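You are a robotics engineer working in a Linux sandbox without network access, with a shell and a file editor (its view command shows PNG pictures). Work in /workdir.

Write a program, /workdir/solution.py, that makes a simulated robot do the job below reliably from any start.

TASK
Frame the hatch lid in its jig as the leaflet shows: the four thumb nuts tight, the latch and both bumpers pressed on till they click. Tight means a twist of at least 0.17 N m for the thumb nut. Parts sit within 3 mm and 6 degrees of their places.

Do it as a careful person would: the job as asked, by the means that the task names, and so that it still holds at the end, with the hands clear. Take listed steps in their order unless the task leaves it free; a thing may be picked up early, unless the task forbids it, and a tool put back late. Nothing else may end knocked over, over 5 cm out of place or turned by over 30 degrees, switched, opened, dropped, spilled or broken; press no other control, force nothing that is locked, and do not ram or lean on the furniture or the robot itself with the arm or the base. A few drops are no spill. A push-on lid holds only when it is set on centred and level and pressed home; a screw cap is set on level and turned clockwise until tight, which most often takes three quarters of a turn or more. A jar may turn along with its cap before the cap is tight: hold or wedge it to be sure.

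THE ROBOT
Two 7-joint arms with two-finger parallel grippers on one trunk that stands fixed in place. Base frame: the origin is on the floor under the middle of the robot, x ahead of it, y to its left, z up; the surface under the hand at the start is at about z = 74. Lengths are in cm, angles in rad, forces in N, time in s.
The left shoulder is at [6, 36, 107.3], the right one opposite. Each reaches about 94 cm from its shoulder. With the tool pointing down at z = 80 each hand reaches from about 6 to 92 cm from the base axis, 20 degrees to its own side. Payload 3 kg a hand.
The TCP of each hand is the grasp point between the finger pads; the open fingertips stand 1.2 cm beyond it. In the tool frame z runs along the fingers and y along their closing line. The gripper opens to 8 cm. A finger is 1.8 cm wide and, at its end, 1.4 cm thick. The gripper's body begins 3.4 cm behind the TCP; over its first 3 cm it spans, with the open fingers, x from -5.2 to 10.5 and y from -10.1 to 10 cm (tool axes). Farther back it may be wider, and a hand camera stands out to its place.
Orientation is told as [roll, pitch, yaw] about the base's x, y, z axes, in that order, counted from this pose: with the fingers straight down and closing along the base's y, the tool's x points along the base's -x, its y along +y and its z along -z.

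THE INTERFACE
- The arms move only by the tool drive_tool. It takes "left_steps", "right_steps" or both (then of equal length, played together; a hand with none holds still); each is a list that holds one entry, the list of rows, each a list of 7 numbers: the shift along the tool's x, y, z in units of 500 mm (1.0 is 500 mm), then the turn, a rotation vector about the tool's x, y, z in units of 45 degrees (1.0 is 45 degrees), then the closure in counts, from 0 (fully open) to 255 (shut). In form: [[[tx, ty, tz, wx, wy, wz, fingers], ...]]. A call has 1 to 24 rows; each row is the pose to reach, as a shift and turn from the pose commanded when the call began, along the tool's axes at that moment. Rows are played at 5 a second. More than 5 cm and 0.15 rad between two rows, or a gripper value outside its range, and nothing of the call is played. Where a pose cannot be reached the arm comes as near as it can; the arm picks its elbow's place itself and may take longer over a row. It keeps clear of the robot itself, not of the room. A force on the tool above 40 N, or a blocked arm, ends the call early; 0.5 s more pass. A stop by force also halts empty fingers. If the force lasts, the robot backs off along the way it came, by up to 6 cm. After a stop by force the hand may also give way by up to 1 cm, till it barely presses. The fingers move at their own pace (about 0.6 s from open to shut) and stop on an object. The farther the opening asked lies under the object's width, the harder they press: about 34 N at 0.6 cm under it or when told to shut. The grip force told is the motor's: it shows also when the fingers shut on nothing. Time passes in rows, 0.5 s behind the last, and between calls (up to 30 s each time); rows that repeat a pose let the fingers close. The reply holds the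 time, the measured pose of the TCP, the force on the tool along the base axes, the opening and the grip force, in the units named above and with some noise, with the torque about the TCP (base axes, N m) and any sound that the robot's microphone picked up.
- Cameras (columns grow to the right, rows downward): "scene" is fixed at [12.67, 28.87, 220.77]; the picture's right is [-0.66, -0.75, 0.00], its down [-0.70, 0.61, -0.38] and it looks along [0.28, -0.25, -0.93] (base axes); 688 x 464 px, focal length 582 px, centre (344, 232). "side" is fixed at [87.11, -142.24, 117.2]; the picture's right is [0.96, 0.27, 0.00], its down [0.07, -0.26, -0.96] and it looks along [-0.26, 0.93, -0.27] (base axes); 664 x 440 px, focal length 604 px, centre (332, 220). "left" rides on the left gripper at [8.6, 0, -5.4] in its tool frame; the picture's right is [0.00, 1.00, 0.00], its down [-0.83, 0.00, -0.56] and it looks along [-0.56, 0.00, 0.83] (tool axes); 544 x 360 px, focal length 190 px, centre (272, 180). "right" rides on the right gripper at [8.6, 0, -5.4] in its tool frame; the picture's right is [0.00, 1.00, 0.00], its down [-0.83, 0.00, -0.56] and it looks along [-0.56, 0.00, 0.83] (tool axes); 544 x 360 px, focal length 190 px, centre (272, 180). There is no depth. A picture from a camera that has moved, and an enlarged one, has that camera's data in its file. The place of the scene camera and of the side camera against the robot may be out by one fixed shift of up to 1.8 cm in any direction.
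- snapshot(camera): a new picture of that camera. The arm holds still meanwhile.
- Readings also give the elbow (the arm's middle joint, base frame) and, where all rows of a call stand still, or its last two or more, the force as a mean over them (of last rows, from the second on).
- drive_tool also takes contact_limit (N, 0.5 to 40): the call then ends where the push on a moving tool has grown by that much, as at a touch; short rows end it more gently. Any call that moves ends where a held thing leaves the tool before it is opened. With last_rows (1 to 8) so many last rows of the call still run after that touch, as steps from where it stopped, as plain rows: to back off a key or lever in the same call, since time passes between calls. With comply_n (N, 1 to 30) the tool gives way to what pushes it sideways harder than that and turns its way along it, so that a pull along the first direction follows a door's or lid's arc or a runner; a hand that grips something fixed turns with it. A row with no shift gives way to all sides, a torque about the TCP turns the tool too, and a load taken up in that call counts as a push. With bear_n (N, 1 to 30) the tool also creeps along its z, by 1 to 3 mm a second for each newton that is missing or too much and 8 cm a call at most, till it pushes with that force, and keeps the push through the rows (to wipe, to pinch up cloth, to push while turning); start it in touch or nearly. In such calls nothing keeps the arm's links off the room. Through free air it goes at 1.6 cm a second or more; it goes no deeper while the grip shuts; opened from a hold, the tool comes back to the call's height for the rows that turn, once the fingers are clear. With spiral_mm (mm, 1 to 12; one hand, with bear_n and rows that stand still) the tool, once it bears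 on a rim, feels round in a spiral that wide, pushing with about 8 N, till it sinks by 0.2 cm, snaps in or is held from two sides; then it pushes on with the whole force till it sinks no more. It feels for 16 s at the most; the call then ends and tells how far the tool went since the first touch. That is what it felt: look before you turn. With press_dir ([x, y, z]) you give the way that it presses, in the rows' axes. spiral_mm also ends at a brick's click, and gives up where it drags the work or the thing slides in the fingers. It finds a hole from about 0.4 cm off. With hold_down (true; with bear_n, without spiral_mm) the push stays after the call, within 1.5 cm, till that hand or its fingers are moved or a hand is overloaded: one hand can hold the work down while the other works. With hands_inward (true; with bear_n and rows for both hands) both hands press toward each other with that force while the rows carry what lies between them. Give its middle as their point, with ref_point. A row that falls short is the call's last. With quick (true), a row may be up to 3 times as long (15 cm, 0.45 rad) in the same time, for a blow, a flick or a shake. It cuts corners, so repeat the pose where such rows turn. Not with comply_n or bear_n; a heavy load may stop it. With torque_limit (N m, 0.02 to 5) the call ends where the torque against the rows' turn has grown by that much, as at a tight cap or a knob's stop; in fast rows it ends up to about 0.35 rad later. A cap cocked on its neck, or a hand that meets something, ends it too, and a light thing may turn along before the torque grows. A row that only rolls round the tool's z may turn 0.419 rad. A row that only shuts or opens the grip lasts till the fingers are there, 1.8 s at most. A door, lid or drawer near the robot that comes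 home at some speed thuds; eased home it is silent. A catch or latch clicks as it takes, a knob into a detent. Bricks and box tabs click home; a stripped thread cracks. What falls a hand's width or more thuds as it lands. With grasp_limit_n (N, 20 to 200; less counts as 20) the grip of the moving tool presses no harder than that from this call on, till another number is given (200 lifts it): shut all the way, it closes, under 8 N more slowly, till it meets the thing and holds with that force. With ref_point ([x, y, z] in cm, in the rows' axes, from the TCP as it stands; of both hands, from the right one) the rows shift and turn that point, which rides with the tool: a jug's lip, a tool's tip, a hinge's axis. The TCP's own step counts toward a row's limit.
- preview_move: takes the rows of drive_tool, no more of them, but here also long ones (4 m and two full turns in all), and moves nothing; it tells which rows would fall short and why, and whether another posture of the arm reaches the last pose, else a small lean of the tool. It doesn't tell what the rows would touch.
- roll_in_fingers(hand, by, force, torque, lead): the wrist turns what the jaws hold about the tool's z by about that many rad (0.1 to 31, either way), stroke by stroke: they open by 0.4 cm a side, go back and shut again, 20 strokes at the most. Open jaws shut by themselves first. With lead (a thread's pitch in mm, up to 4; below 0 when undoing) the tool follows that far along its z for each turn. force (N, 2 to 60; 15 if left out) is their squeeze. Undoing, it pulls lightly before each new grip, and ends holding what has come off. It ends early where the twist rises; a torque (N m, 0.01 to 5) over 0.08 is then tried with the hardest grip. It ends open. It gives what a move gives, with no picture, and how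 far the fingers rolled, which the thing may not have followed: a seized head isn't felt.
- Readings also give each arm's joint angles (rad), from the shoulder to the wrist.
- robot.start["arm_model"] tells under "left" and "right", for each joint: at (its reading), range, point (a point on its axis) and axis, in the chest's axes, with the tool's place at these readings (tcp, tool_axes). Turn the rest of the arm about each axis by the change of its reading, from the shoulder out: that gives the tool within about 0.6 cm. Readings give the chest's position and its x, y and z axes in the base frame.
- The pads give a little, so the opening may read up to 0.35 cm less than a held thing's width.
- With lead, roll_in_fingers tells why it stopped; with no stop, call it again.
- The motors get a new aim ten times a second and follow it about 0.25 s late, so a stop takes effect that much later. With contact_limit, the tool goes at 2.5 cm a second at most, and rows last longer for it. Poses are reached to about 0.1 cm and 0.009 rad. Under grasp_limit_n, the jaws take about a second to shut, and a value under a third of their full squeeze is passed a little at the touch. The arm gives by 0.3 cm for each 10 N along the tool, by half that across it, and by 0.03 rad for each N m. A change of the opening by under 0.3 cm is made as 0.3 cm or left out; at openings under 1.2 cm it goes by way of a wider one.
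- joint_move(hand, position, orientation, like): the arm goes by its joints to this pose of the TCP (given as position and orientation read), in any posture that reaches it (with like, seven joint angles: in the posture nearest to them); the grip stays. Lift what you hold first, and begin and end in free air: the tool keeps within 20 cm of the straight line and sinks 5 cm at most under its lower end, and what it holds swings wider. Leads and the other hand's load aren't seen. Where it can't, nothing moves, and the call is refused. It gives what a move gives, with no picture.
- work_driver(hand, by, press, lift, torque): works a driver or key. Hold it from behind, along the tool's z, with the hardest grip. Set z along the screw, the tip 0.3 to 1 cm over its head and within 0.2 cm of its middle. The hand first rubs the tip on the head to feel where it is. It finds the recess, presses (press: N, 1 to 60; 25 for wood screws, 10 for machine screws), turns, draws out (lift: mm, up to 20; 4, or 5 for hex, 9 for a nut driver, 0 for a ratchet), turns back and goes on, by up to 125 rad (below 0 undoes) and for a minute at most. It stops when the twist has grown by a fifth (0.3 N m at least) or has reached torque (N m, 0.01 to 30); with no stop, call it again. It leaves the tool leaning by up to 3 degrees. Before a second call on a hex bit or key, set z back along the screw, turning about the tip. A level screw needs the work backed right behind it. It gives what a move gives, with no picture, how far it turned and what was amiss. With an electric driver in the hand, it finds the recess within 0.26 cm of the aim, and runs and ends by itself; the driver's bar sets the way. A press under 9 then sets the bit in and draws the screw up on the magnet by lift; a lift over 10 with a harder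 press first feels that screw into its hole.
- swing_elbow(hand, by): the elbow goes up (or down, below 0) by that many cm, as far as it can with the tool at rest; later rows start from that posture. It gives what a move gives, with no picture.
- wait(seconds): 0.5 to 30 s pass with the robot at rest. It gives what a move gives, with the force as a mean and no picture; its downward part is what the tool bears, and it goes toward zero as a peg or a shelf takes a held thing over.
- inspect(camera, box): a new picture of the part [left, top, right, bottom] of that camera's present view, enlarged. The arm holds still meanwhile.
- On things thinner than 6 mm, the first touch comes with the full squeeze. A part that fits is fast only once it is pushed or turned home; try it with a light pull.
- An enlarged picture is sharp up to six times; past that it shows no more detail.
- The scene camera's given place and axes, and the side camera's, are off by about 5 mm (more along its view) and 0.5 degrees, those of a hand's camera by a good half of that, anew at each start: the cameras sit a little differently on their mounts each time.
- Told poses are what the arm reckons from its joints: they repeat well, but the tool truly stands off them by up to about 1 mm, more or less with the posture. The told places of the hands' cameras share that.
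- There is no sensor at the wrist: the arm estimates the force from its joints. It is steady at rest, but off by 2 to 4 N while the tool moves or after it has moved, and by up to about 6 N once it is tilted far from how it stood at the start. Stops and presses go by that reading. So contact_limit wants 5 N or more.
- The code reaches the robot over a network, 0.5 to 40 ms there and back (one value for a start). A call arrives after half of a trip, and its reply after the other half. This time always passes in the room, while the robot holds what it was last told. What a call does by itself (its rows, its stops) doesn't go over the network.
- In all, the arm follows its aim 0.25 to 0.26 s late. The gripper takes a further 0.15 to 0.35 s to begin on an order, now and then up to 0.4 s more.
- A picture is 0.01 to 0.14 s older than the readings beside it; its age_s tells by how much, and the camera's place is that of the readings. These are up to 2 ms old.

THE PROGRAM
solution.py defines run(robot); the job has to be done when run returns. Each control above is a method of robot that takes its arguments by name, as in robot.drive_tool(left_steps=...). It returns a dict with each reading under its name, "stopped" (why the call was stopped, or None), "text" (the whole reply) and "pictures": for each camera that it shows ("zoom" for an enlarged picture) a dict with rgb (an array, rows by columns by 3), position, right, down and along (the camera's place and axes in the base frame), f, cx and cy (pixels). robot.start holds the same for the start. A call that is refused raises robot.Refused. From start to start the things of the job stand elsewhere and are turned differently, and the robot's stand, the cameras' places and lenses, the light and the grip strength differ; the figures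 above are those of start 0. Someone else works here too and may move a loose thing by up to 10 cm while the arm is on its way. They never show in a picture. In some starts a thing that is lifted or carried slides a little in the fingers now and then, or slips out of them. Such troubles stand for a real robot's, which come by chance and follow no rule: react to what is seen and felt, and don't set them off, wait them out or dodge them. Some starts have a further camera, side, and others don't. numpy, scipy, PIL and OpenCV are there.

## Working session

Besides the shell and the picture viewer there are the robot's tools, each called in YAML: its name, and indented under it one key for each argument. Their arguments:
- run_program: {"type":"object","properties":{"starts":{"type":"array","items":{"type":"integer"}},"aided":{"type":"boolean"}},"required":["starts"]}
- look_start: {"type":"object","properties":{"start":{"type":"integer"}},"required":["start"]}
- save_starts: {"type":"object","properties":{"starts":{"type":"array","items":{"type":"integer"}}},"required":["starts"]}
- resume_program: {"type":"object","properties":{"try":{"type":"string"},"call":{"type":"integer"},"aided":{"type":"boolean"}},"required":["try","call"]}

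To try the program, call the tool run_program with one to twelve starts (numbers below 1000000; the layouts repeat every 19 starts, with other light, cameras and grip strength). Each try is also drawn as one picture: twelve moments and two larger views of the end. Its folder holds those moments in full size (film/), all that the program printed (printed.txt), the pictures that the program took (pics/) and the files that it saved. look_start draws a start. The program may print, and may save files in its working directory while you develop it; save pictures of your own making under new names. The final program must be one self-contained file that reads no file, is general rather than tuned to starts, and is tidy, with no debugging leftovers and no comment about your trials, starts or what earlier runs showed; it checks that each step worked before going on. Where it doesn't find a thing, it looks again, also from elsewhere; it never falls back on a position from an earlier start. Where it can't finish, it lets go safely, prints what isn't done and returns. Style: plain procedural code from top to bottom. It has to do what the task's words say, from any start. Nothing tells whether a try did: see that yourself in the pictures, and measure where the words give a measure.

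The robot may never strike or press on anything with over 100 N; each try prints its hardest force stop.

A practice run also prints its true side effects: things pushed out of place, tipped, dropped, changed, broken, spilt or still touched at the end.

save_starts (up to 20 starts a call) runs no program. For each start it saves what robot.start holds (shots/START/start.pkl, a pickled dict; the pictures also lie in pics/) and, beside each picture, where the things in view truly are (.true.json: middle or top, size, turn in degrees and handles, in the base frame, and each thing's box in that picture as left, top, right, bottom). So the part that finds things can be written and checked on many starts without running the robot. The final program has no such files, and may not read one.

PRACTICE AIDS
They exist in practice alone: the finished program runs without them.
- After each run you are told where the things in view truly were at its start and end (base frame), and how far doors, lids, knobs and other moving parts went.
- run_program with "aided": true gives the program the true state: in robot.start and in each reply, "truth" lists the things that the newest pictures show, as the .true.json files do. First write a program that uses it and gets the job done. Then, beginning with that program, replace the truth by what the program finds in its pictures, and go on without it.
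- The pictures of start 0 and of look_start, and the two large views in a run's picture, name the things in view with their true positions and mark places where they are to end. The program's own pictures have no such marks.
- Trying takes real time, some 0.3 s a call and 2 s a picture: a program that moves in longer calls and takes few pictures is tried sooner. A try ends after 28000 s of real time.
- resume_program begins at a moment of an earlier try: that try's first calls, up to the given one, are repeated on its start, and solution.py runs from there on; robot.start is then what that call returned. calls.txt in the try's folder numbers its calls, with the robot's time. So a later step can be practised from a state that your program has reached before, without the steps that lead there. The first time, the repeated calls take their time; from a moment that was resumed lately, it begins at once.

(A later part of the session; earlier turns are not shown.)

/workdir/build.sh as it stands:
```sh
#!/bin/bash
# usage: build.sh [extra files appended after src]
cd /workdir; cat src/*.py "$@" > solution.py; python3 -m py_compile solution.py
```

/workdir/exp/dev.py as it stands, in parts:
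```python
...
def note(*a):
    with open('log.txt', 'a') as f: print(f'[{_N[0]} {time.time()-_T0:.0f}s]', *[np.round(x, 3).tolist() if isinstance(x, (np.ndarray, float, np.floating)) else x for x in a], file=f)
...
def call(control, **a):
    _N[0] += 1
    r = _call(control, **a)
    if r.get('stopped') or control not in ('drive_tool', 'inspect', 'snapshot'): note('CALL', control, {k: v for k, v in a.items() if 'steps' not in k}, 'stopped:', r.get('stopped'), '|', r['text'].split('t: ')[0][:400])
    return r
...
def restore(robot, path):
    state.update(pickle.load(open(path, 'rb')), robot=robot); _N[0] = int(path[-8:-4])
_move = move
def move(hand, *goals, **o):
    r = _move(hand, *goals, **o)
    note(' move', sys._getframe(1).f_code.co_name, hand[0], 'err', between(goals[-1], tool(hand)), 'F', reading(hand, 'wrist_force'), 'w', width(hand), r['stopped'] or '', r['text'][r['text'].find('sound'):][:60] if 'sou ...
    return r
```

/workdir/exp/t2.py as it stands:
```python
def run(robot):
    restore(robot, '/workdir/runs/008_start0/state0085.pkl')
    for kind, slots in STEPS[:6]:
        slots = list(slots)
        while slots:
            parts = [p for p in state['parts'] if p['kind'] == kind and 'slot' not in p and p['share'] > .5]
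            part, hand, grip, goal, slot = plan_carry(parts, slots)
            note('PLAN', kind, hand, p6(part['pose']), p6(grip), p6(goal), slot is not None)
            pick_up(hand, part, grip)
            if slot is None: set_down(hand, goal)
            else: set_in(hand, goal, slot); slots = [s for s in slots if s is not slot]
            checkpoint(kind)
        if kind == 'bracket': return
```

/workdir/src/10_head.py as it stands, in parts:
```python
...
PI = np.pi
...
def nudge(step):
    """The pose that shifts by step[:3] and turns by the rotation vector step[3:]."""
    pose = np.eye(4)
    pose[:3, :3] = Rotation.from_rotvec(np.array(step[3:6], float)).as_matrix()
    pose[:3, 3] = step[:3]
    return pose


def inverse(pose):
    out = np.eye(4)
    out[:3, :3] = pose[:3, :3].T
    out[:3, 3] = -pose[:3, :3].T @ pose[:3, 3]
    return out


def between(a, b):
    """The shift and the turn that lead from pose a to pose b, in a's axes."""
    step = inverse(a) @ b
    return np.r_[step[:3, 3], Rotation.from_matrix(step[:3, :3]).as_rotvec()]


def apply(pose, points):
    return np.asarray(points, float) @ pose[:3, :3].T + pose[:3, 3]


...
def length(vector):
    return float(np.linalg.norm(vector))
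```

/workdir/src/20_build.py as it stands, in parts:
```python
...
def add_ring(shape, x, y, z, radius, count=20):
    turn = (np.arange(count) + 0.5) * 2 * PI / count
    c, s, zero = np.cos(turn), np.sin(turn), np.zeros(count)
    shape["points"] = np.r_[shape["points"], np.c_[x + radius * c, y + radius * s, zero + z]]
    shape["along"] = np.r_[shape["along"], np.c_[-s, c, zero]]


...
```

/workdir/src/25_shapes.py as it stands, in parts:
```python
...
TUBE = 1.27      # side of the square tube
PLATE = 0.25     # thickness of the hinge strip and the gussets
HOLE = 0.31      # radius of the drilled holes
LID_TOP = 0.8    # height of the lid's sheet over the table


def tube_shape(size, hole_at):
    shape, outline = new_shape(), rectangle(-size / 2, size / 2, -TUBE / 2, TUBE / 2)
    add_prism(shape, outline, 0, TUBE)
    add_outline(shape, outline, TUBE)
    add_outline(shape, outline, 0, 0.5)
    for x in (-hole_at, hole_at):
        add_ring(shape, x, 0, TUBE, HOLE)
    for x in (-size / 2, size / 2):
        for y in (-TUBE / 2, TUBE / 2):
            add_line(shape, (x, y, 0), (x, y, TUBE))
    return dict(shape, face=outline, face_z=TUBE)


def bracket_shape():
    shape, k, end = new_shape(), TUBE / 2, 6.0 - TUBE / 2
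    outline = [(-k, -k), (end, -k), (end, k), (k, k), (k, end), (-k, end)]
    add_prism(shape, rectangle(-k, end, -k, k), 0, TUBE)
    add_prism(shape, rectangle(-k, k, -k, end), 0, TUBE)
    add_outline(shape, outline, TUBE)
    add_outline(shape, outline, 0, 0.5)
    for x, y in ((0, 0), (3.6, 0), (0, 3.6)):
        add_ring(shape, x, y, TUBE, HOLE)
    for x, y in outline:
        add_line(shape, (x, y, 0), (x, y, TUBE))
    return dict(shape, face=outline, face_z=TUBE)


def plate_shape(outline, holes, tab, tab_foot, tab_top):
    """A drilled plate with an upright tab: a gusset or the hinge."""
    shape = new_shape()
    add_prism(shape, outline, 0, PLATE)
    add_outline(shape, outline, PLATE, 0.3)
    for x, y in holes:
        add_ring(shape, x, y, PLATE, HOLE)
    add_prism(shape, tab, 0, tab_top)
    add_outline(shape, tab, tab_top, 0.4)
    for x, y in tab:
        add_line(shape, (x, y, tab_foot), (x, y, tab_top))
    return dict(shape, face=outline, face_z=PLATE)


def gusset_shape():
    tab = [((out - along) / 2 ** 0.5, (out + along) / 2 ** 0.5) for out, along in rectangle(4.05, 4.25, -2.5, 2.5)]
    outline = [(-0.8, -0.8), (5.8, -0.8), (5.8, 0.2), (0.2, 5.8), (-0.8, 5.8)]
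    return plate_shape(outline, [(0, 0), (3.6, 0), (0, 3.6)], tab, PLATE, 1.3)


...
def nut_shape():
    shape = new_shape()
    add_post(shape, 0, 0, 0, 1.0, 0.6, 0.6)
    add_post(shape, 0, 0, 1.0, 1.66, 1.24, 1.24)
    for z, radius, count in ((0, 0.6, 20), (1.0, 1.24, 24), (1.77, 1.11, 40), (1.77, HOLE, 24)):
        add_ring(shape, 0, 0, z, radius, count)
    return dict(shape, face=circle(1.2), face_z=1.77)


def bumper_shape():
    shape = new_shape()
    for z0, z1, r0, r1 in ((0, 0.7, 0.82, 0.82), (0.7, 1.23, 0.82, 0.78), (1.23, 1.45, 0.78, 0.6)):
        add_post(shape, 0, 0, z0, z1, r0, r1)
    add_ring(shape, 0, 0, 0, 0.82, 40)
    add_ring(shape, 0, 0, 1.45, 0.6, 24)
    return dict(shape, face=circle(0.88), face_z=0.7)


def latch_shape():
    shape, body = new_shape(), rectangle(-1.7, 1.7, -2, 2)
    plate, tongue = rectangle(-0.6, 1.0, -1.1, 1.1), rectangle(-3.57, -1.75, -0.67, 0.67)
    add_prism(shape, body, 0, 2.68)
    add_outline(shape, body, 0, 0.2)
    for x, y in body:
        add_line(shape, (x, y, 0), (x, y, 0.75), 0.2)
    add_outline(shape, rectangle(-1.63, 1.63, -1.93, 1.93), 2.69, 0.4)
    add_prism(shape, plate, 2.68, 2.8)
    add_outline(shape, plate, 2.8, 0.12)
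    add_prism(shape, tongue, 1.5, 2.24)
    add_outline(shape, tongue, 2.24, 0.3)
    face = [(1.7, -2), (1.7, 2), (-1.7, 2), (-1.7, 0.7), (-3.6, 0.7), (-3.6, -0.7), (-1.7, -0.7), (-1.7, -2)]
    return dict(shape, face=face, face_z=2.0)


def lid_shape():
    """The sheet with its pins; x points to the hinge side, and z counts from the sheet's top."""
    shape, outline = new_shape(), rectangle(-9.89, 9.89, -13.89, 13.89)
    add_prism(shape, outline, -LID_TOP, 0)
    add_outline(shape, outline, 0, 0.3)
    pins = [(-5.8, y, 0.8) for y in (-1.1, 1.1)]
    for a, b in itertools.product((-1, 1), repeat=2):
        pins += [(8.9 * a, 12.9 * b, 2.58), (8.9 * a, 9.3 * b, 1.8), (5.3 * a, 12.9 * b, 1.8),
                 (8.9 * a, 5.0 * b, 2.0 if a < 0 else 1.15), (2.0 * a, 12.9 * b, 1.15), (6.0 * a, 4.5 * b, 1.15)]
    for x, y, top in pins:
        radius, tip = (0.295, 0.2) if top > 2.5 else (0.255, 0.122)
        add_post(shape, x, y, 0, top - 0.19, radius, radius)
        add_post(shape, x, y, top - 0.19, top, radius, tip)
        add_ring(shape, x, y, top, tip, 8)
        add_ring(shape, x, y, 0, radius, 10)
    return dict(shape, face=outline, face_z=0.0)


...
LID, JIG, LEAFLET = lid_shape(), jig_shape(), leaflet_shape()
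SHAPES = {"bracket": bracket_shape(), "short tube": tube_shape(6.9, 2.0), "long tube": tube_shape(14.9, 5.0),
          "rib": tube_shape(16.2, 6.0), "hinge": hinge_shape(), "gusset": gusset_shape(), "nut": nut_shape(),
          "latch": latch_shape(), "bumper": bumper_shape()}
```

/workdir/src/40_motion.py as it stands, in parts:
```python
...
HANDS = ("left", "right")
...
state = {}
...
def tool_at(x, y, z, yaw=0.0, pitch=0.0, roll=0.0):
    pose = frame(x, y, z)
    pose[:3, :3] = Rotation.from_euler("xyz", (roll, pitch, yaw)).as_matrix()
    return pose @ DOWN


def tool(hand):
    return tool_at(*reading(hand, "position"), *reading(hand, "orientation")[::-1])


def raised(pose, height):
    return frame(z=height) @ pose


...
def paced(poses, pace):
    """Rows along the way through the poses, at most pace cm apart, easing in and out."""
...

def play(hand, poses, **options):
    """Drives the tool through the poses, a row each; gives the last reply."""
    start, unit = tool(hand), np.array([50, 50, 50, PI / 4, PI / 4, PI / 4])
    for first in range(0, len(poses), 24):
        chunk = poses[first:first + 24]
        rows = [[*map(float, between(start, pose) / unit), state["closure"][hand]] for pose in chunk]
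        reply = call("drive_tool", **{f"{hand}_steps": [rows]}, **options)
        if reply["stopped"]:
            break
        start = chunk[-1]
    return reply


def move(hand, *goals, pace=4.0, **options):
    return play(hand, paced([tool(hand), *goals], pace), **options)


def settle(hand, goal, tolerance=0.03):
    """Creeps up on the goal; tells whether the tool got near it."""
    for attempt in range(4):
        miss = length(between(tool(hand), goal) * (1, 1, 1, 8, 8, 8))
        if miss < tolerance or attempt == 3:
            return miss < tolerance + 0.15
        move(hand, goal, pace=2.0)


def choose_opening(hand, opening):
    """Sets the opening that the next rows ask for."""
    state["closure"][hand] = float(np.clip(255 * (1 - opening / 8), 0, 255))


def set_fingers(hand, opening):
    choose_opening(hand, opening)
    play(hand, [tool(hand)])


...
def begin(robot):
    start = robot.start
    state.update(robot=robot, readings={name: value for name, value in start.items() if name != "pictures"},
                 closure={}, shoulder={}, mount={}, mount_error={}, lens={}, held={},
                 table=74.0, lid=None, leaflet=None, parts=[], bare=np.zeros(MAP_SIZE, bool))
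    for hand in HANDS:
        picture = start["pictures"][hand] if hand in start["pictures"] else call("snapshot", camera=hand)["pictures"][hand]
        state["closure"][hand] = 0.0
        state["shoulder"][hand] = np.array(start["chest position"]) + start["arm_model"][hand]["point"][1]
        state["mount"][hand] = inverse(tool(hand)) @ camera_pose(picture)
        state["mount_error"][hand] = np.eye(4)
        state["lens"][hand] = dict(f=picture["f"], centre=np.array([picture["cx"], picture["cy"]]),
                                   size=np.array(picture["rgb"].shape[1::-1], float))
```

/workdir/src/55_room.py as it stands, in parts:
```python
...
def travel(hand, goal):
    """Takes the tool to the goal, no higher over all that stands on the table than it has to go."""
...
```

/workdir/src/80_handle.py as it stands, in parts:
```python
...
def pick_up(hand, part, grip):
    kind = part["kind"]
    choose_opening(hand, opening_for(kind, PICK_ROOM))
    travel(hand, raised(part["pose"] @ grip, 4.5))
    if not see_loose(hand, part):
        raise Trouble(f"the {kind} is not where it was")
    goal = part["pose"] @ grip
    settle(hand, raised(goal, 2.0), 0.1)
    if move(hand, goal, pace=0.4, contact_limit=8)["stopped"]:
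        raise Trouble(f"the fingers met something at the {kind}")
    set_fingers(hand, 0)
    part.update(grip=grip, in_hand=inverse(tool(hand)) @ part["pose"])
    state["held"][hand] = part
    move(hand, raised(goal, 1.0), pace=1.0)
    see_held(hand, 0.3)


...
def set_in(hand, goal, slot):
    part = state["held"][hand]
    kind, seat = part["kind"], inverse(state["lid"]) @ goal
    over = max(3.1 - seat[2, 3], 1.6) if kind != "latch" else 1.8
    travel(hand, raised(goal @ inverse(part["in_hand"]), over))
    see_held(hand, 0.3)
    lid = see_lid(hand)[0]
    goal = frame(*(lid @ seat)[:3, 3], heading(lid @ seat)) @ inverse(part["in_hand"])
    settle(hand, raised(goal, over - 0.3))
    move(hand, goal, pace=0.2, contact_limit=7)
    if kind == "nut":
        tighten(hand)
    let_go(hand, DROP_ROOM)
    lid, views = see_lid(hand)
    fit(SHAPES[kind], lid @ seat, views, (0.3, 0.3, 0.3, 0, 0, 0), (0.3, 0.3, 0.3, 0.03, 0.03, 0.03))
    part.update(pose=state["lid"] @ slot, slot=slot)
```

```bash
cd /workdir && cut -c1-175 runs/009_start0/log.txt; head -3 runs/009_start0/calls.txt; tail -2 runs/009_start0/calls.txt
```

```text
[85 29s] PLAN bracket left [52.919, 26.166, 74.022, 0.0, -0.0, -1.221] [0.0, 2.2, 1.5, 3.142, 0.0, -1.571] [69.879, 7.926, 74.865, 0.0, 0.0, 3.142] True
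[86 30s]  move travel r err [-0.03, -0.02, 0.215, -0.003, -0.007, -0.002] F [1.8, 0.2, 1.0] w 8.0  
[87 31s]  move travel l err [-0.072, 0.039, -0.038, 0.002, -0.002, -0.003] F [0.3, 1.6, -0.1] w 2.58  
[88 31s] fit f0088_1_see_loose d [0.04, -0.009, -0.039, -0.0, 0.0, 0.001] q 0.94 177 1
[89 31s]  move settle l err [-0.073, 0.025, -0.078, -0.003, 0.0, -0.001] F [1.3, 0.9, -1.8] w 2.58  
[90 32s]  move settle l err [0.093, 0.097, 0.132, 0.004, -0.003, -0.002] F [2.0, 0.1, -1.4] w 2.58  
[91 32s]  move settle l err [-0.014, -0.049, -0.028, -0.005, 0.002, -0.002] F [2.4, 0.4, -1.2] w 2.58  
[92 33s]  move pick_up l err [0.011, -0.029, 0.002, 0.001, -0.002, 0.007] F [0.5, 1.3, -0.3] w 2.58  
[94 34s]  move pick_up l err [0.058, 0.073, -0.018, 0.002, -0.002, -0.002] F [0.9, 0.5, -1.7] w 1.18  
[95 34s] fit f0095_2_see_held d [-0.037, -0.059, -0.036, 0.002, -0.0, -0.005] q 0.89 153 1
[96 37s]  move travel l err [-0.021, 0.064, -0.031, 0.001, -0.005, -0.003] F [0.7, -0.4, 0.4] w 1.18  
[97 37s] fit f0097_3_see_held d [0.044, 0.055, -0.032, -0.002, 0.001, -0.003] q 0.83 152 1
[99 38s] fit f0099_4_see_lid d [0.046, 0.076, -0.056, 0.001, -0.002, -0.001] q 0.82 1033 2
[100 38s]  move settle l err [0.007, 0.025, 0.081, 0.005, 0.007, -0.0] F [1.0, -0.3, -0.5] w 1.18  
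[101 39s]  move settle l err [-0.024, -0.055, -0.039, -0.002, 0.002, 0.0] F [1.2, 0.1, -1.3] w 1.18  
[102 39s]  move settle l err [-0.043, 0.055, 0.041, 0.005, -0.005, -0.002] F [1.0, 0.0, -1.3] w 1.18  
[103 41s]  move set_in l err [0.026, -0.025, -0.019, -0.002, 0.002, 0.008] F [1.1, 1.3, -1.3] w 1.18  
[105 42s]  move let_go l err [-0.009, 0.09, 0.001, -0.0, -0.002, -0.002] F [0.2, 1.2, 0.0] w 1.98  
[106 43s] fit f0106_5_see_lid d [0.051, 0.116, -0.077, 0.0, -0.001, -0.0] q 0.73 840 1
[106 43s] fit f0106_6_set_in d [0.002, -0.021, 0.026, 0.004, 0.001, -0.008] q 0.75 177 1
[106 43s] checkpoint bracket
[106 43s] PLAN bracket left [66.694, 20.62, 74.069, -0.0, 0.0, -1.644] [2.2, 0.0, 1.5, 3.142, 0.0, 3.142] [52.079, 7.927, 74.865, 0.0, 0.0, -1.571] True
[107 43s]  move travel l err [-0.015, -0.112, -0.011, 0.002, 0.003, -0.002] F [-0.2, 0.9, -1.3] w 2.58  
[108 44s] fit f0108_7_see_loose d [-0.096, 0.039, -0.091, -0.0, 0.0, 0.002] q 0.89 177 1
[109 44s]  move settle l err [0.013, 0.026, -0.051, 0.003, 0.003, -0.0] F [1.4, 1.4, -1.3] w 2.58  
[110 45s]  move pick_up l err [-0.072, -0.048, 0.029, -0.004, 0.0, -0.0] F [0.7, 1.2, 0.7] w 2.58  
[112 46s]  move pick_up l err [0.012, 0.006, -0.041, 0.007, -0.002, -0.0] F [0.6, 0.2, -1.1] w 1.18  
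[113 46s] fit f0113_8_see_held d [0.012, -0.007, -0.126, 0.002, 0.0, -0.0] q 0.92 152 1
[114 47s]  move travel l err [0.021, -0.047, 0.102, -0.002, 0.002, 0.006] F [0.6, 1.2, -0.3] w 1.19  
[115 48s] fit f0115_9_see_held d [-0.007, -0.016, -0.036, 0.021, -0.013, -0.004] q 0.83 153 1
[117 48s] fit f0117_10_see_lid d [0.039, 0.126, -0.037, -0.001, 0.002, -0.001] q 0.76 988 2
[118 49s]  move settle l err [0.017, 0.057, -0.018, -0.002, -0.008, -0.001] F [0.5, 0.4, -0.1] w 1.19  
[119 49s]  move settle l err [0.007, -0.003, 0.003, -0.002, 0.005, -0.002] F [-0.1, 0.6, -0.3] w 1.19  
[120 50s]  move settle l err [-0.003, -0.003, -0.007, 0.004, -0.001, -0.0] F [-0.3, 0.2, 0.2] w 1.19  
[121 52s]  move set_in l err [0.037, -0.003, -0.006, 0.0, 0.004, -0.003] F [-1.0, -0.6, -0.4] w 1.18  
[123 53s]  move let_go l err [-0.04, -0.05, 0.01, 0.0, 0.0, 0.0] F [0.7, 0.9, -0.5] w 1.98  
[125 53s] fit f0125_11_see_lid d [0.043, 0.119, -0.04, -0.0, 0.001, -0.0] q 0.69 1395 2
[125 53s] fit f0125_12_set_in d [-0.027, -0.016, 0.016, 0.001, -0.005, 0.006] q 0.76 333 2
[125 53s] checkpoint bracket
[125 53s] PLAN bracket right [42.829, 14.174, 74.085, 0.0, -0.0, 0.788] [0.0, 2.2, 1.5, 3.142, 0.0, -1.571] [52.079, -17.873, 74.865, 0.0, 0.0, -0.0] True
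[126 55s]  move travel l err [-0.04, 0.12, 0.175, 0.005, 0.0, 0.002] F [1.0, 0.7, -1.3] w 1.98  
[127 56s]  move travel r err [0.132, -0.053, 0.065, -0.002, 0.004, -0.003] F [1.7, -0.1, 0.5] w 2.62  
[128 57s] fit f0128_13_see_loose d [0.006, -0.038, -0.063, -0.0, 0.0, 0.0] q 0.89 177 1
[129 57s]  move settle r err [-0.048, 0.051, 0.075, -0.0, 0.002, 0.001] F [0.2, 0.1, 2.4] w 2.62  
[130 57s]  move settle r err [0.037, -0.047, -0.055, -0.0, -0.007, -0.001] F [0.8, -0.3, 1.1] w 2.62  
[131 58s]  move pick_up r err [0.008, 0.009, -0.035, -0.0, 0.003, 0.001] F [-0.3, -0.5, 2.0] w 2.62  
[133 59s]  move pick_up r err [0.044, 0.059, 0.065, -0.001, 0.003, 0.001] F [0.9, -1.1, -0.8] w 1.18  
[134 59s] fit f0134_14_see_held d [0.019, 0.003, -0.113, -0.001, -0.002, -0.001] q 0.9 153 1
[135 61s]  move travel r err [-0.047, 0.096, 0.013, -0.002, -0.003, 0.002] F [0.6, 0.4, 2.2] w 1.18  
[136 61s] fit f0136_15_see_held d [-0.011, 0.01, -0.046, 0.002, -0.001, 0.0] q 0.87 152 1
[137 62s] fit f0137_16_see_lid d [0.007, -0.002, -0.02, 0.002, 0.001, 0.001] q 0.66 461 1
[138 62s]  move settle r err [-0.01, -0.044, 0.067, 0.001, 0.004, 0.003] F [1.4, 0.4, 1.4] w 1.18  
[139 63s]  move settle r err [0.03, -0.024, -0.053, 0.003, 0.004, 0.003] F [1.4, 0.0, 0.5] w 1.18  
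[140 63s]  move settle r err [-0.011, 0.046, 0.087, 0.002, -0.01, -0.006] F [-0.2, -0.1, 2.4] w 1.18  
[141 65s]  move set_in r err [-0.02, -0.014, -0.013, -0.005, -0.003, 0.003] F [0.5, 0.1, 2.3] w 1.18  
[143 66s]  move let_go r err [0.12, 0.02, -0.009, 0.0, 0.0, 0.0] F [1.1, 0.8, 0.6] w 1.98  
[144 67s] fit f0144_17_see_lid d [0.002, 0.007, 0.012, 0.002, 0.002, 0.001] q 0.59 736 1
[144 67s] fit f0144_18_set_in d [0.015, 0.012, 0.035, 0.002, 0.0, -0.002] q 0.79 177 1
[144 67s] checkpoint bracket
[144 67s] PLAN bracket left [45.898, 30.574, 74.028, 0.0, -0.0, 2.958] [0.0, 2.532, 1.688, 3.142, -0.28, -1.571] [69.879, -17.874, 74.865, 0.0, 0.0, 1.571] True
[145 68s]  move travel r err [-0.17, -0.01, -0.075, -0.005, 0.005, 0.005] F [0.7, 0.1, -0.6] w 1.98  
[146 69s]  move travel l err [0.042, 0.051, -0.054, -0.002, -0.002, -0.001] F [0.5, -0.3, 0.5] w 2.58  
[147 70s] fit f0147_19_see_loose d [0.023, 0.01, -0.037, 0.0, 0.0, 0.0] q 0.92 178 1
[148 70s]  move settle l err [0.013, -0.036, 0.042, -0.001, -0.004, -0.003] F [0.0, 0.3, 0.0] w 2.58  
[149 71s]  move pick_up l err [-0.051, 0.041, -0.05, 0.003, 0.006, 0.002] F [1.5, 1.7, 0.4] w 2.58  
[151 72s]  move pick_up l err [0.084, -0.047, 0.01, -0.003, 0.001, -0.001] F [1.4, 1.3, -0.3] w 1.18  
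[152 72s] fit f0152_20_see_held d [0.027, 0.045, -0.082, -0.002, -0.001, -0.001] q 0.89 151 1
[153 75s]  move travel l err [0.021, 0.051, -0.037, -0.006, -0.001, -0.001] F [-0.5, 0.6, -0.4] w 1.18  
[154 75s] fit f0154_21_see_held d [0.036, 0.005, -0.017, -0.002, 0.003, 0.002] q 0.88 151 1
[155 76s] fit f0155_22_see_lid d [0.118, 0.043, -0.02, -0.0, 0.001, -0.001] q 0.75 277 1
[156 76s]  move settle l err [-0.027, -0.045, 0.034, 0.008, 0.0, -0.001] F [-0.2, 1.0, -0.3] w 1.18  
[157 76s]  move settle l err [0.063, 0.025, -0.096, -0.005, 0.002, -0.004] F [0.6, 0.7, -2.1] w 1.18  
[158 77s]  move settle l err [0.027, 0.055, 0.029, -0.001, -0.005, 0.006] F [-0.2, 0.7, -2.5] w 1.18  
[159 80s]  move set_in l err [-0.043, -0.025, -0.054, 0.006, 0.001, -0.001] F [1.1, -0.5, -1.3] w 1.18  
[161 81s]  move let_go l err [0.028, -0.05, -0.023, -0.0, 0.001, -0.0] F [0.4, -0.2, -1.1] w 1.98  
[163 82s] fit f0163_23_see_lid d [0.118, 0.077, -0.014, 0.002, 0.002, -0.0] q 0.67 931 2
[163 82s] fit f0163_24_set_in d [0.06, -0.008, 0.071, -0.0, 0.005, 0.006] q 0.69 354 2
[163 82s] checkpoint bracket
1 1.4 s drive_tool
2 2.9 s drive_tool
3 2.9 s inspect
162 175.5 s inspect
163 175.5 s inspect
```

```bash
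cd /workdir && cat > exp/t3.py <<'E'
def run(robot):
    restore(robot, '/workdir/runs/009_start0/state0163.pkl')
    h='left'; P=tool_at(60,10,86,0.3); travel(h,P); P=tool(h)
    def show(tag): note(tag, between(P,tool(h))*[10,10,10,1000,1000,1000])
    def rows(L,**o): call('drive_tool',left_steps=[[[x/50,y/50,z/50,0,0,w/(PI/4),state['closure'][h]] for x,y,z,w in L]],**o)
    for i in range(3): call('wait',seconds=0.5); show('wait')
    for i in range(4): rows([(0,0,0,0)]); show('zero')
    for i in range(6): rows([(0,0.03,0,0)]); show(f'y+{(i+1)*.3:.1f}')
    rows([(0,-0.18,0,0)]); show('back')
    for i in range(4): rows([(0,0,0,0.003)]); show(f'yaw+{(i+1)*3}')
    rows([(0,0,0,-0.012)]); show('back')
    for i in range(5): rows([(0,0,0.2,0)]); show(f'z+{(i+1)*2}')
    rows([(0,0,-1,0)]); show('back')
    for i in range(3):
        rows([(0,0,-k*.5,0) for k in range(1,5)]); rows([(0,0,k*.5,0) for k in range(1,5)]); show('updown')
    for i in range(3):
        rows([(0,0,-k*.5,0) for k in range(1,5)]); rows([(0,0,min(k,4)*.5,0) for k in range(1,10)]); show('updown+hold')
    r=call('preview_move',left_steps=[[[-1.0,0,0,0,0,0,0]]]); note(r['text'])
E
./build.sh exp/dev.py exp/t3.py
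```

```text
(no output)
```

resume_program:
  try: "009_start0"
  call: 163

```text
start 0: the program ran to its end; ended at 221 s after 40 calls; force stops 0; side effects: none; picture: runs/010_start0/film.png
truly, at the start (base frame, cm): drilled corner bracket middle [42.8, 17.5, 74.6], turned 45.0 degrees; drilled corner bracket middle [56.0, 24.6, 74.6], turned -70.0 degrees; drilled corner bracket middle [43.1, 28.6, 74.6], turned 169.0 degrees; drilled corner bracket middle [68.9, 18.1, 74.6], turned -94.0 degrees; long frame tube middle [73.5, -24.0, 74.6], turned 174.0 degrees; short frame tube middle [72.7, 43.8, 74.6], turned -173.0 degrees; cross rib middle [80.0, -39.0, 74.6], turned -106.0 degrees; corner gusset middle [46.2, 41.8, 74.6], turned -21.0 degrees; long frame tube middle [64.4, -60.5, 74.6], turned -41.0 degrees; short frame tube middle [78.9, 0.6, 74.6], turned 166.0 degrees; cross rib middle [62.9, -35.0, 74.6], turned -173.0 degrees; corner gusset middle [66.8, 32.2, 74.6], turned 59.0 degrees; lid hinge middle [40.5, -4.0, 75.3], turned -92.0 degrees; slam latch middle [70.1, -42.9, 75.4], turned -162.0 degrees; thumb nut middle [56.8, -27.6, 74.9], turned 58.0 degrees; thumb nut middle [50.9, -26.9, 74.9], turned 117.0 degrees
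truly, at the end (base frame, cm): drilled corner bracket middle [54.5, -15.5, 75.5], turned 0.0 degrees; drilled corner bracket middle [67.5, 5.6, 75.5], turned 180.0 degrees; drilled corner bracket middle [67.5, -15.5, 75.5], turned 90.0 degrees; drilled corner bracket middle [54.5, 5.6, 75.5], turned -90.0 degrees; long frame tube middle [73.5, -24.0, 74.6], turned 174.0 degrees; short frame tube middle [72.7, 43.8, 74.6], turned -173.0 degrees; cross rib middle [80.0, -39.0, 74.6], turned -106.0 degrees; corner gusset middle [46.2, 41.8, 74.6], turned -21.0 degrees; long frame tube middle [64.4, -60.5, 74.6], turned -41.0 degrees; short frame tube middle [78.9, 0.6, 74.6], turned 166.0 degrees; cross rib middle [62.9, -35.0, 74.6], turned -173.0 degrees; corner gusset middle [66.8, 32.2, 74.6], turned 59.0 degrees; lid hinge middle [40.5, -4.0, 75.3], turned -92.0 degrees; slam latch middle [70.1, -42.9, 75.4], turned -162.0 degrees; thumb nut middle [56.8, -27.6, 74.9], turned 58.0 degrees; thumb nut middle [50.9, -26.9, 74.9], turned 117.0 degrees
```

```bash
cd /workdir && grep -v CALL runs/010_start0/log.txt | cut -c1-900 | sed 's/\(\.[0-9]\)[0-9]*/\1/g'
```

```text
[165 55s]  move travel l err [-0.0, -0.0, 0.0, 0.0, 0.0, -0.0] F [-0.2, -0.2, -0.9] w 1.9  
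[166 55s] wait [-0.0, -0.1, 0.2, -0.0, 0.0, 1.0]
[167 55s] wait [-0.0, -0.1, 0.1, -0.0, 0.0, 1.0]
[168 56s] wait [0.0, -0.0, 0.2, -0.0, 0.0, 1.0]
[169 56s] zero [-0.0, -0.1, 0.1, -0.0, 0.0, 1.0]
[170 57s] zero [-0.0, -0.1, 0.2, -0.0, 0.0, 1.0]
[171 57s] zero [-0.0, -0.1, 0.2, -0.0, 0.0, 1.0]
[172 57s] zero [-0.0, -0.1, 0.2, -0.0, 0.0, 1.0]
[173 57s] y+0.3 [0.4, 0.3, -0.0, -0.0, 0.0, 1.0]
[174 58s] y+0.6 [0.3, 0.3, -0.0, -0.0, 0.0, 1.0]
[175 58s] y+0.9 [0.3, 0.3, 0.0, -0.0, 0.0, 1.0]
[176 58s] y+1.2 [-0.5, 0.9, 0.0, -0.0, 0.0, 1.0]
[177 59s] y+1.5 [-0.2, 1.8, 0.2, -0.0, 0.0, 1.0]
[178 59s] y+1.8 [-0.1, 1.7, 0.3, -0.0, 0.0, 1.0]
[179 59s] back [0.4, 0.3, 0.4, -2.0, 0.0, 1.0]
[180 59s] yaw+3 [0.4, 0.3, 0.4, -1.0, 0.0, 12.0]
[181 60s] yaw+6 [0.4, 0.3, 0.5, -1.0, 0.0, 10.0]
[182 60s] yaw+9 [0.4, 0.3, 0.4, -1.0, 0.0, 10.0]
[183 61s] yaw+12 [0.4, 0.3, 0.4, -1.0, -0.9, 20.0]
[184 61s] back [0.3, 0.4, 0.6, -2.0, 0.0, 3.0]
[185 61s] z+2 [0.1, 0.0, 2.2, -2.0, 0.0, 5.0]
[186 62s] z+4 [0.0, 0.3, 4.1, -2.0, 0.0, 5.0]
[187 62s] z+6 [0.2, 0.2, 6.1, -2.0, 0.0, 5.0]
[188 62s] z+8 [0.4, -0.0, 8.1, -2.0, 0.0, 5.0]
[189 63s] z+10 [0.3, -0.0, 10.1, -2.0, 0.0, 5.0]
[190 63s] back [0.3, 0.1, 0.8, -2.0, 0.0, 5.0]
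[192 64s] updown [0.4, 0.2, 0.6, -2.0, 0.0, 5.0]
[194 65s] updown [-0.2, 0.2, 0.4, -2.0, 0.0, 5.0]
[196 66s] updown [0.3, 0.2, 0.8, -2.0, 0.0, 5.0]
[198 67s] updown+hold [0.1, 0.3, -0.1, -2.0, 0.0, 5.0]
[200 69s] updown+hold [-0.0, 0.4, 0.2, -2.0, 0.0, 5.0]
[202 70s] updown+hold [0.1, 0.0, 0.1, -2.0, 0.0, 5.0]
[203 70s] left hand would fall short: row 1 (row 1: the arm is stretched; short by 24.2 cm and 0.0 rad; no clear posture reaches the last pose from here)
```

```bash
cd /workdir
python3 - <<'E'
def sub(f,a,b):
    s=open(f).read(); assert a in s,(f,a); open(f,'w').write(s.replace(a,b))
f='/workdir/src/40_motion.py'
s=open(f).read()
a=s.index('def play('); b=s.index('def choose_opening')
s=s[:a]+'''def play(hand, poses, **options):
    """Drives the tool through the poses, a row each; gives the last reply.

    Rows count from the commanded pose, round which the joints stick a little; state["aim"] follows it.
    """
    unit = np.array([50, 50, 50, PI / 4, PI / 4, PI / 4])
    for first in range(0, len(poses), 24):
        chunk = poses[first:first + 24]
        rows = [[*map(float, between(state["aim"][hand], pose) / unit), state["closure"][hand]] for pose in chunk]
        reply = call("drive_tool", **{f"{hand}_steps": [rows]}, **options)
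        miss = between(chunk[-1], tool(hand))
        off = reply["stopped"] or "bear_n" in options or length(miss[:3]) > 0.18 or length(miss[3:]) > 0.02
        state["aim"][hand] = tool(hand) if off else chunk[-1] @ nudge(0.35 * miss)
        if reply["stopped"]:
            break
    return reply


def move(hand, *goals, pace=4.0, **options):
    return play(hand, paced([state["aim"][hand], *goals], pace), **options)


def settle(hand, goal, points, tolerance):
    """Creeps up on the goal until the points, which ride with the tool, are over their places; gives the miss."""
    for attempt in range(9):
        miss = np.linalg.norm((apply(tool(hand), points) - apply(goal, points)) * (1, 1, 0.3), axis=1).max()
        if miss < tolerance * (1 + 0.12 * attempt) or attempt == 8:
            return miss
        move(hand, goal, pace=1.5)


'''+s[b:]
s=s.replace('play(hand, [tool(hand)])','play(hand, [state["aim"][hand]])')
s=s.replace('closure={}, shoulder','aim={}, closure={}, shoulder').replace('''        state["closure"][hand] = 0.0
''','''        state["aim"][hand], state["closure"][hand] = tool(hand), 0.0
''')
open(f,'w').write(s)
f='/workdir/src/25_shapes.py'
sub(f,'return dict(shape, face=outline, face_z=TUBE)\n\n\ndef bracket','return dict(shape, face=outline, face_z=TUBE, holes=[(-hole_at, 0), (hole_at, 0)])\n\n\ndef bracket')
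sub(f,'''    for x, y in ((0, 0), (3.6, 0), (0, 3.6)):
        add_ring(shape, x, y, TUBE, HOLE)''','''    for x, y in CORNER_HOLES:
        add_ring(shape, x, y, TUBE, HOLE)''')
sub(f,'return dict(shape, face=outline, face_z=TUBE)\n','return dict(shape, face=outline, face_z=TUBE, holes=CORNER_HOLES)\n')
sub(f,'face_z=PLATE)','face_z=PLATE, holes=holes)')
sub(f,'[(0, 0), (3.6, 0), (0, 3.6)], tab','CORNER_HOLES, tab')
sub(f,'face_z=1.77)','face_z=1.77, holes=[(0, 0)])')
sub(f,'face_z=0.7)','face_z=0.7, holes=[(0, 0)])')
sub(f,'face_z=2.0)','face_z=2.0, holes=[(0, -1.1), (0, 1.1)])')
sub(f,"over the table\n","over the table\nCORNER_HOLES = [(0, 0), (3.6, 0), (0, 3.6)]\n")
sub(f,'return dict(shape, face=outline, face_z=0.0)','return dict(shape, face=outline, face_z=0.0, pins=np.array(pins))')
f='/workdir/src/80_handle.py'
sub(f,'settle(hand, raised(goal, 2.0), 0.1)','settle(hand, raised(goal, 2.0), np.zeros((1, 3)), 0.12)')
sub(f,'''    over = max(3.1 - seat[2, 3], 1.6) if kind != "latch" else 1.8
    travel(hand, raised(goal @ inverse(part["in_hand"]), over))''','''    holes = np.array([(x, y, 0) for x, y in SHAPES[kind]["holes"]])
    tips = [LID["pins"][np.linalg.norm(LID["pins"][:, :2] - at[:2], axis=1).argmin(), 2] for at in apply(seat, holes)]
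    over = max(*tips, TUBE) - seat[2, 3]
    travel(hand, raised(goal @ inverse(part["in_hand"]), over + 0.7))''')
sub(f,'settle(hand, raised(goal, over - 0.3))','settle(hand, raised(goal, over + 0.22), apply(part["in_hand"], holes), 0.035)')
sub('/workdir/exp/dev.py',"_N[0] = int(path[-8:-4])","_N[0] = int(path[-8:-4]); state.setdefault('aim', {h: tool(h) for h in HANDS})")
sub('/workdir/exp/dev.py',"    note(' move', sys","    if sys._getframe(1).f_code.co_name in ('travel','settle','let_go') and not r['stopped']: return r\n    note(' move', sys")
E
cat >> exp/dev.py <<'E'
_settle = settle
def settle(hand, goal, points, tol):
    n = _N[0]; m = _settle(hand, goal, points, tol)
    if tol < .1: note(' settle', m, _N[0] - n)
    return m
E
sed -i 's#runs/008_start0/state0085#runs/009_start0/state0163#; s/STEPS\[:6\]/STEPS[1:6]/; /if kind == .bracket.: return/d' exp/t2.py; sed -i "s/note('PLAN'.*/note('PLAN', kind, hand, p6(grip), p6(goal)[[0,1,5]], slot is not None)/" exp/t2.py; ./build.sh exp/dev.py exp/t2.py
```

```text
(no output)
```

resume_program:
  try: "009_start0"
  call: 163

```text
start 0: the program crashed; ended at 284 s after 112 calls; force stops 0; side effects: none; picture: runs/011_start0/film.png
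truly, at the start (base frame, cm): drilled corner bracket middle [42.8, 17.5, 74.6], turned 45.0 degrees; drilled corner bracket middle [56.0, 24.6, 74.6], turned -70.0 degrees; drilled corner bracket middle [43.1, 28.6, 74.6], turned 169.0 degrees; drilled corner bracket middle [68.9, 18.1, 74.6], turned -94.0 degrees; long frame tube middle [73.5, -24.0, 74.6], turned 174.0 degrees; short frame tube middle [72.7, 43.8, 74.6], turned -173.0 degrees; cross rib middle [80.0, -39.0, 74.6], turned -106.0 degrees; corner gusset middle [46.2, 41.8, 74.6], turned -21.0 degrees; long frame tube middle [64.4, -60.5, 74.6], turned -41.0 degrees; short frame tube middle [78.9, 0.6, 74.6], turned 166.0 degrees; cross rib middle [62.9, -35.0, 74.6], turned -173.0 degrees; corner gusset middle [66.8, 32.2, 74.6], turned 59.0 degrees; lid hinge middle [40.5, -4.0, 75.3], turned -92.0 degrees; slam latch middle [70.1, -42.9, 75.4], turned -162.0 degrees; thumb nut middle [56.8, -27.6, 74.9], turned 58.0 degrees; thumb nut middle [50.9, -26.9, 74.9], turned 117.0 degrees
truly, at the end (base frame, cm): drilled corner bracket middle [54.5, -15.4, 75.5], turned 0.0 degrees; drilled corner bracket middle [67.5, 5.7, 75.5], turned 180.0 degrees; drilled corner bracket middle [67.5, -15.5, 75.5], turned 90.0 degrees; drilled corner bracket middle [54.5, 5.7, 75.5], turned -90.0 degrees; long frame tube middle [69.9, -4.9, 75.5], turned 90.0 degrees; short frame tube middle [61.0, 8.0, 75.5], turned 0.0 degrees; cross rib middle [80.0, -39.0, 74.6], turned -106.0 degrees; corner gusset middle [46.2, 41.8, 74.6], turned -21.0 degrees; long frame tube middle [52.1, -4.9, 75.5], turned -89.0 degrees; short frame tube middle [61.0, -17.8, 75.5], turned 180.0 degrees; cross rib middle [62.8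, -33.8, 74.6], turned -158.0 degrees; corner gusset middle [66.8, 32.2, 74.6], turned 59.0 degrees; lid hinge middle [40.5, -4.0, 75.3], turned -92.0 degrees; slam latch middle [70.1, -42.9, 75.4], turned -162.0 degrees; thumb nut middle [56.8, -27.6, 74.9], turned 58.0 degrees; thumb nut middle [50.9, -26.9, 74.9], turned 117.0 degrees
Traceback (most recent call last):
  File "solution.py", line 1200, in run
    else: set_in(hand, goal, slot); slots = [s for s in slots if s is not slot]
          ~~~~~~^^^^^^^^^^^^^^^^^^
  File "solution.py", line 1118, in set_in
    travel(hand, raised(goal @ inverse(part["in_hand"]), over + 0.7))
    ~~~~~~^^^^^^^^^^^^^^^^^^^^^^^^^^^^^^^^^^^^^^^^^^^^^^^^^^^^^^^^^^^
  File "solution.py", line 837, in travel
    raise Trouble(f"the {hand} arm was held up on its way")
<run_path>.Trouble: the right arm was held up on its way
```

```bash
cd /workdir && cut -c1-260 runs/011_start0/log.txt
```

```text
[163 0s] PLAN short tube left [0.0, 0.0, 1.5, 3.142, 0.0, 3.142] [60.979, 7.927, 3.142] True
[166 3s] fit f0166_1_see_loose d [-0.149, -0.074, -0.012, 0.0, 0.0, -0.0] q 0.87 117 1
[168 5s]  move pick_up l err [-0.013, 0.02, 0.069, -0.002, 0.002, 0.005] F [0.8, 0.4, 0.1] w 2.58  
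[170 6s]  move pick_up l err [0.014, -0.037, 0.029, -0.002, 0.002, 0.003] F [-0.9, -0.2, -0.9] w 1.18  
[171 6s] fit f0171_2_see_held d [0.021, 0.025, -0.063, 0.001, 0.006, -0.002] q 0.9 92 1
[174 12s] fit f0174_3_see_held d [0.02, -0.035, -0.024, 0.001, 0.0, 0.002] q 0.84 93 1
[178 13s] fit f0178_4_see_lid d [-0.011, 0.089, -0.041, 0.0, -0.002, 0.001] q 0.7 788 4
[185 17s]  settle 0.041 7
[186 20s]  move set_in l err [0.002, -0.025, -0.033, -0.001, -0.001, -0.0] F [0.4, 1.1, 0.2] w 1.18  
[190 22s] fit f0190_5_see_lid d [-0.013, 0.106, -0.036, 0.0, -0.002, 0.001] q 0.66 977 2
[190 22s] fit f0190_6_set_in d [-0.011, -0.007, 0.002, 0.001, 0.006, 0.0] q 0.79 186 2
[190 22s] checkpoint short tube
[190 22s] PLAN short tube right [0.332, -0.0, 1.688, 3.142, 0.28, -0.0] [60.979, -17.873, 3.142] True
[194 27s] fit f0194_7_see_loose d [-0.053, 0.225, -0.033, -0.0, -0.0, 0.003] q 0.88 117 1
[196 29s]  move pick_up r err [0.027, -0.007, -0.038, 0.004, -0.003, -0.002] F [1.5, -0.4, 1.5] w 2.58  
[198 30s]  move pick_up r err [0.01, -0.031, -0.002, -0.007, 0.002, 0.001] F [0.2, 0.1, -0.1] w 1.18  
[199 30s] fit f0199_8_see_held d [0.014, 0.005, -0.071, -0.0, 0.002, -0.0] q 0.92 91 1
[201 33s] fit f0201_9_see_held d [-0.008, -0.023, 0.022, -0.0, -0.001, 0.002] q 0.91 92 1
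[205 34s] fit f0205_10_see_lid d [0.007, -0.006, -0.0, 0.001, 0.001, 0.001] q 0.63 680 4
[208 36s]  settle 0.028 3
[209 38s]  move set_in r err [-0.005, 0.011, -0.057, -0.006, 0.0, 0.006] F [-0.8, -0.3, 2.5] w 1.18  
[215 41s] fit f0215_11_see_lid d [0.019, 0.042, 0.023, 0.002, 0.001, 0.002] q 0.59 987 4
[215 41s] fit f0215_12_set_in d [0.141, -0.041, 0.09, 0.002, -0.006, -0.006] q 0.86 116 4
[215 41s] checkpoint short tube
[215 41s] PLAN long tube right [0.0, 0.0, 1.5, 3.142, 0.0, 3.142] [69.879, -4.974, 1.571] True
[219 45s] fit f0219_13_see_loose d [-0.021, 0.014, -0.029, -0.0, 0.0, -0.001] q 0.86 175 2
[221 46s]  move pick_up r err [-0.016, -0.019, -0.031, 0.002, -0.0, -0.004] F [1.3, 0.1, 3.0] w 2.58  
[223 48s]  move pick_up r err [-0.005, -0.01, 0.019, 0.002, 0.0, 0.004] F [-0.1, -0.3, 0.2] w 1.18  
[225 48s] fit f0225_14_see_held d [0.055, -0.058, -0.086, -0.001, 0.007, 0.0] q 0.87 143 2
[228 52s] fit f0228_15_see_held d [0.065, 0.01, 0.003, 0.001, -0.006, -0.001] q 0.84 137 2
[232 53s] fit f0232_16_see_lid d [0.03, 0.022, 0.019, 0.002, 0.0, 0.001] q 0.67 396 4
[233 54s]  settle 0.033 1
[234 56s]  move set_in r err [-0.023, -0.0, -0.014, -0.002, 0.001, 0.003] F [0.4, -0.5, 1.8] w 1.18  
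[240 59s] fit f0240_17_see_lid d [0.014, 0.036, -0.021, 0.003, 0.0, 0.002] q 0.64 980 4
[240 59s] fit f0240_18_set_in d [-0.036, -0.021, 0.021, -0.003, 0.006, -0.004] q 0.9 177 4
[240 59s] checkpoint long tube
[240 59s] PLAN long tube right [0.0, 0.0, 1.5, 3.142, 0.0, 3.142] [52.079, -4.973, 1.571] True
[243 62s] fit f0243_19_see_loose d [-0.154, 0.119, -0.008, -0.0, 0.0, -0.002] q 0.86 173 2
[245 63s]  move pick_up r err [0.039, -0.05, -0.034, 0.002, -0.002, -0.001] F [0.6, -1.1, 0.8] w 2.58  
[247 64s]  move pick_up r err [0.03, -0.015, -0.074, -0.007, -0.002, -0.001] F [-1.0, -0.5, -0.4] w 1.18  
[249 65s] fit f0249_20_see_held d [-0.033, -0.049, -0.012, -0.0, 0.012, -0.001] q 0.85 140 2
[252 70s] fit f0252_21_see_held d [-0.038, -0.047, 0.102, -0.0, 0.007, 0.001] q 0.71 137 2
[256 71s] fit f0256_22_see_lid d [0.048, 0.052, -0.012, 0.001, 0.0, 0.002] q 0.67 512 4
[260 76s]  settle 0.046 4
[261 79s] CALL drive_tool {'contact_limit': 7} stopped: stopped in row 4 (right hand): the force on the tool changed by as much as was asked; the commanded pose now lies on the row's line, as far along as the tool got | 
[261 79s]  move set_in r err [0.01, 0.009, -2.011, 0.003, 0.005, 0.002] F [0.1, 1.1, 1.0] w 1.18 stopped in row 4 (right hand): the force on the tool changed by as much as was asked; the commanded pose now lies on the row's line, as far along as the tool got 
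[265 82s] fit f0265_23_see_lid d [0.027, 0.095, 0.002, 0.002, 0.001, 0.001] q 0.58 1161 2
[265 82s] fit f0265_24_set_in d [-0.101, -0.015, 0.225, -0.003, 0.007, 0.011] q 0.86 243 2
[265 82s] checkpoint long tube
[265 82s] PLAN rib right [0.0, 0.0, 1.5, 3.142, 0.0, 3.142] [60.979, -9.473, 3.142] True
[268 84s] fit f0268_25_see_loose d [-0.092, -0.033, -0.059, 0.0, 0.0, -0.002] q 0.94 183 2
[270 86s]  move pick_up r err [-0.055, 0.036, -0.033, 0.003, -0.003, 0.004] F [-0.2, -1.2, 1.7] w 2.58  
[272 87s]  move pick_up r err [-0.017, -0.03, -0.033, -0.003, 0.003, 0.002] F [0.5, -0.5, 2.0] w 1.18  
[274 88s] fit f0274_26_see_held d [-0.02, 0.02, -0.052, 0.0, 0.002, 0.001] q 0.91 125 2
[275 88s] CALL drive_tool {} stopped: stopped in row 4 (right hand): the held thing left the tool; the commanded pose is now the measured one | 
[275 88s]  move travel r err [2.245, 23.539, -1.505, 0.007, 0.008, 2.774] F [0.3, -1.7, 0.8] w 0.0 stopped in row 4 (right hand): the held thing left the tool; the commanded pose is now the measured one 
```

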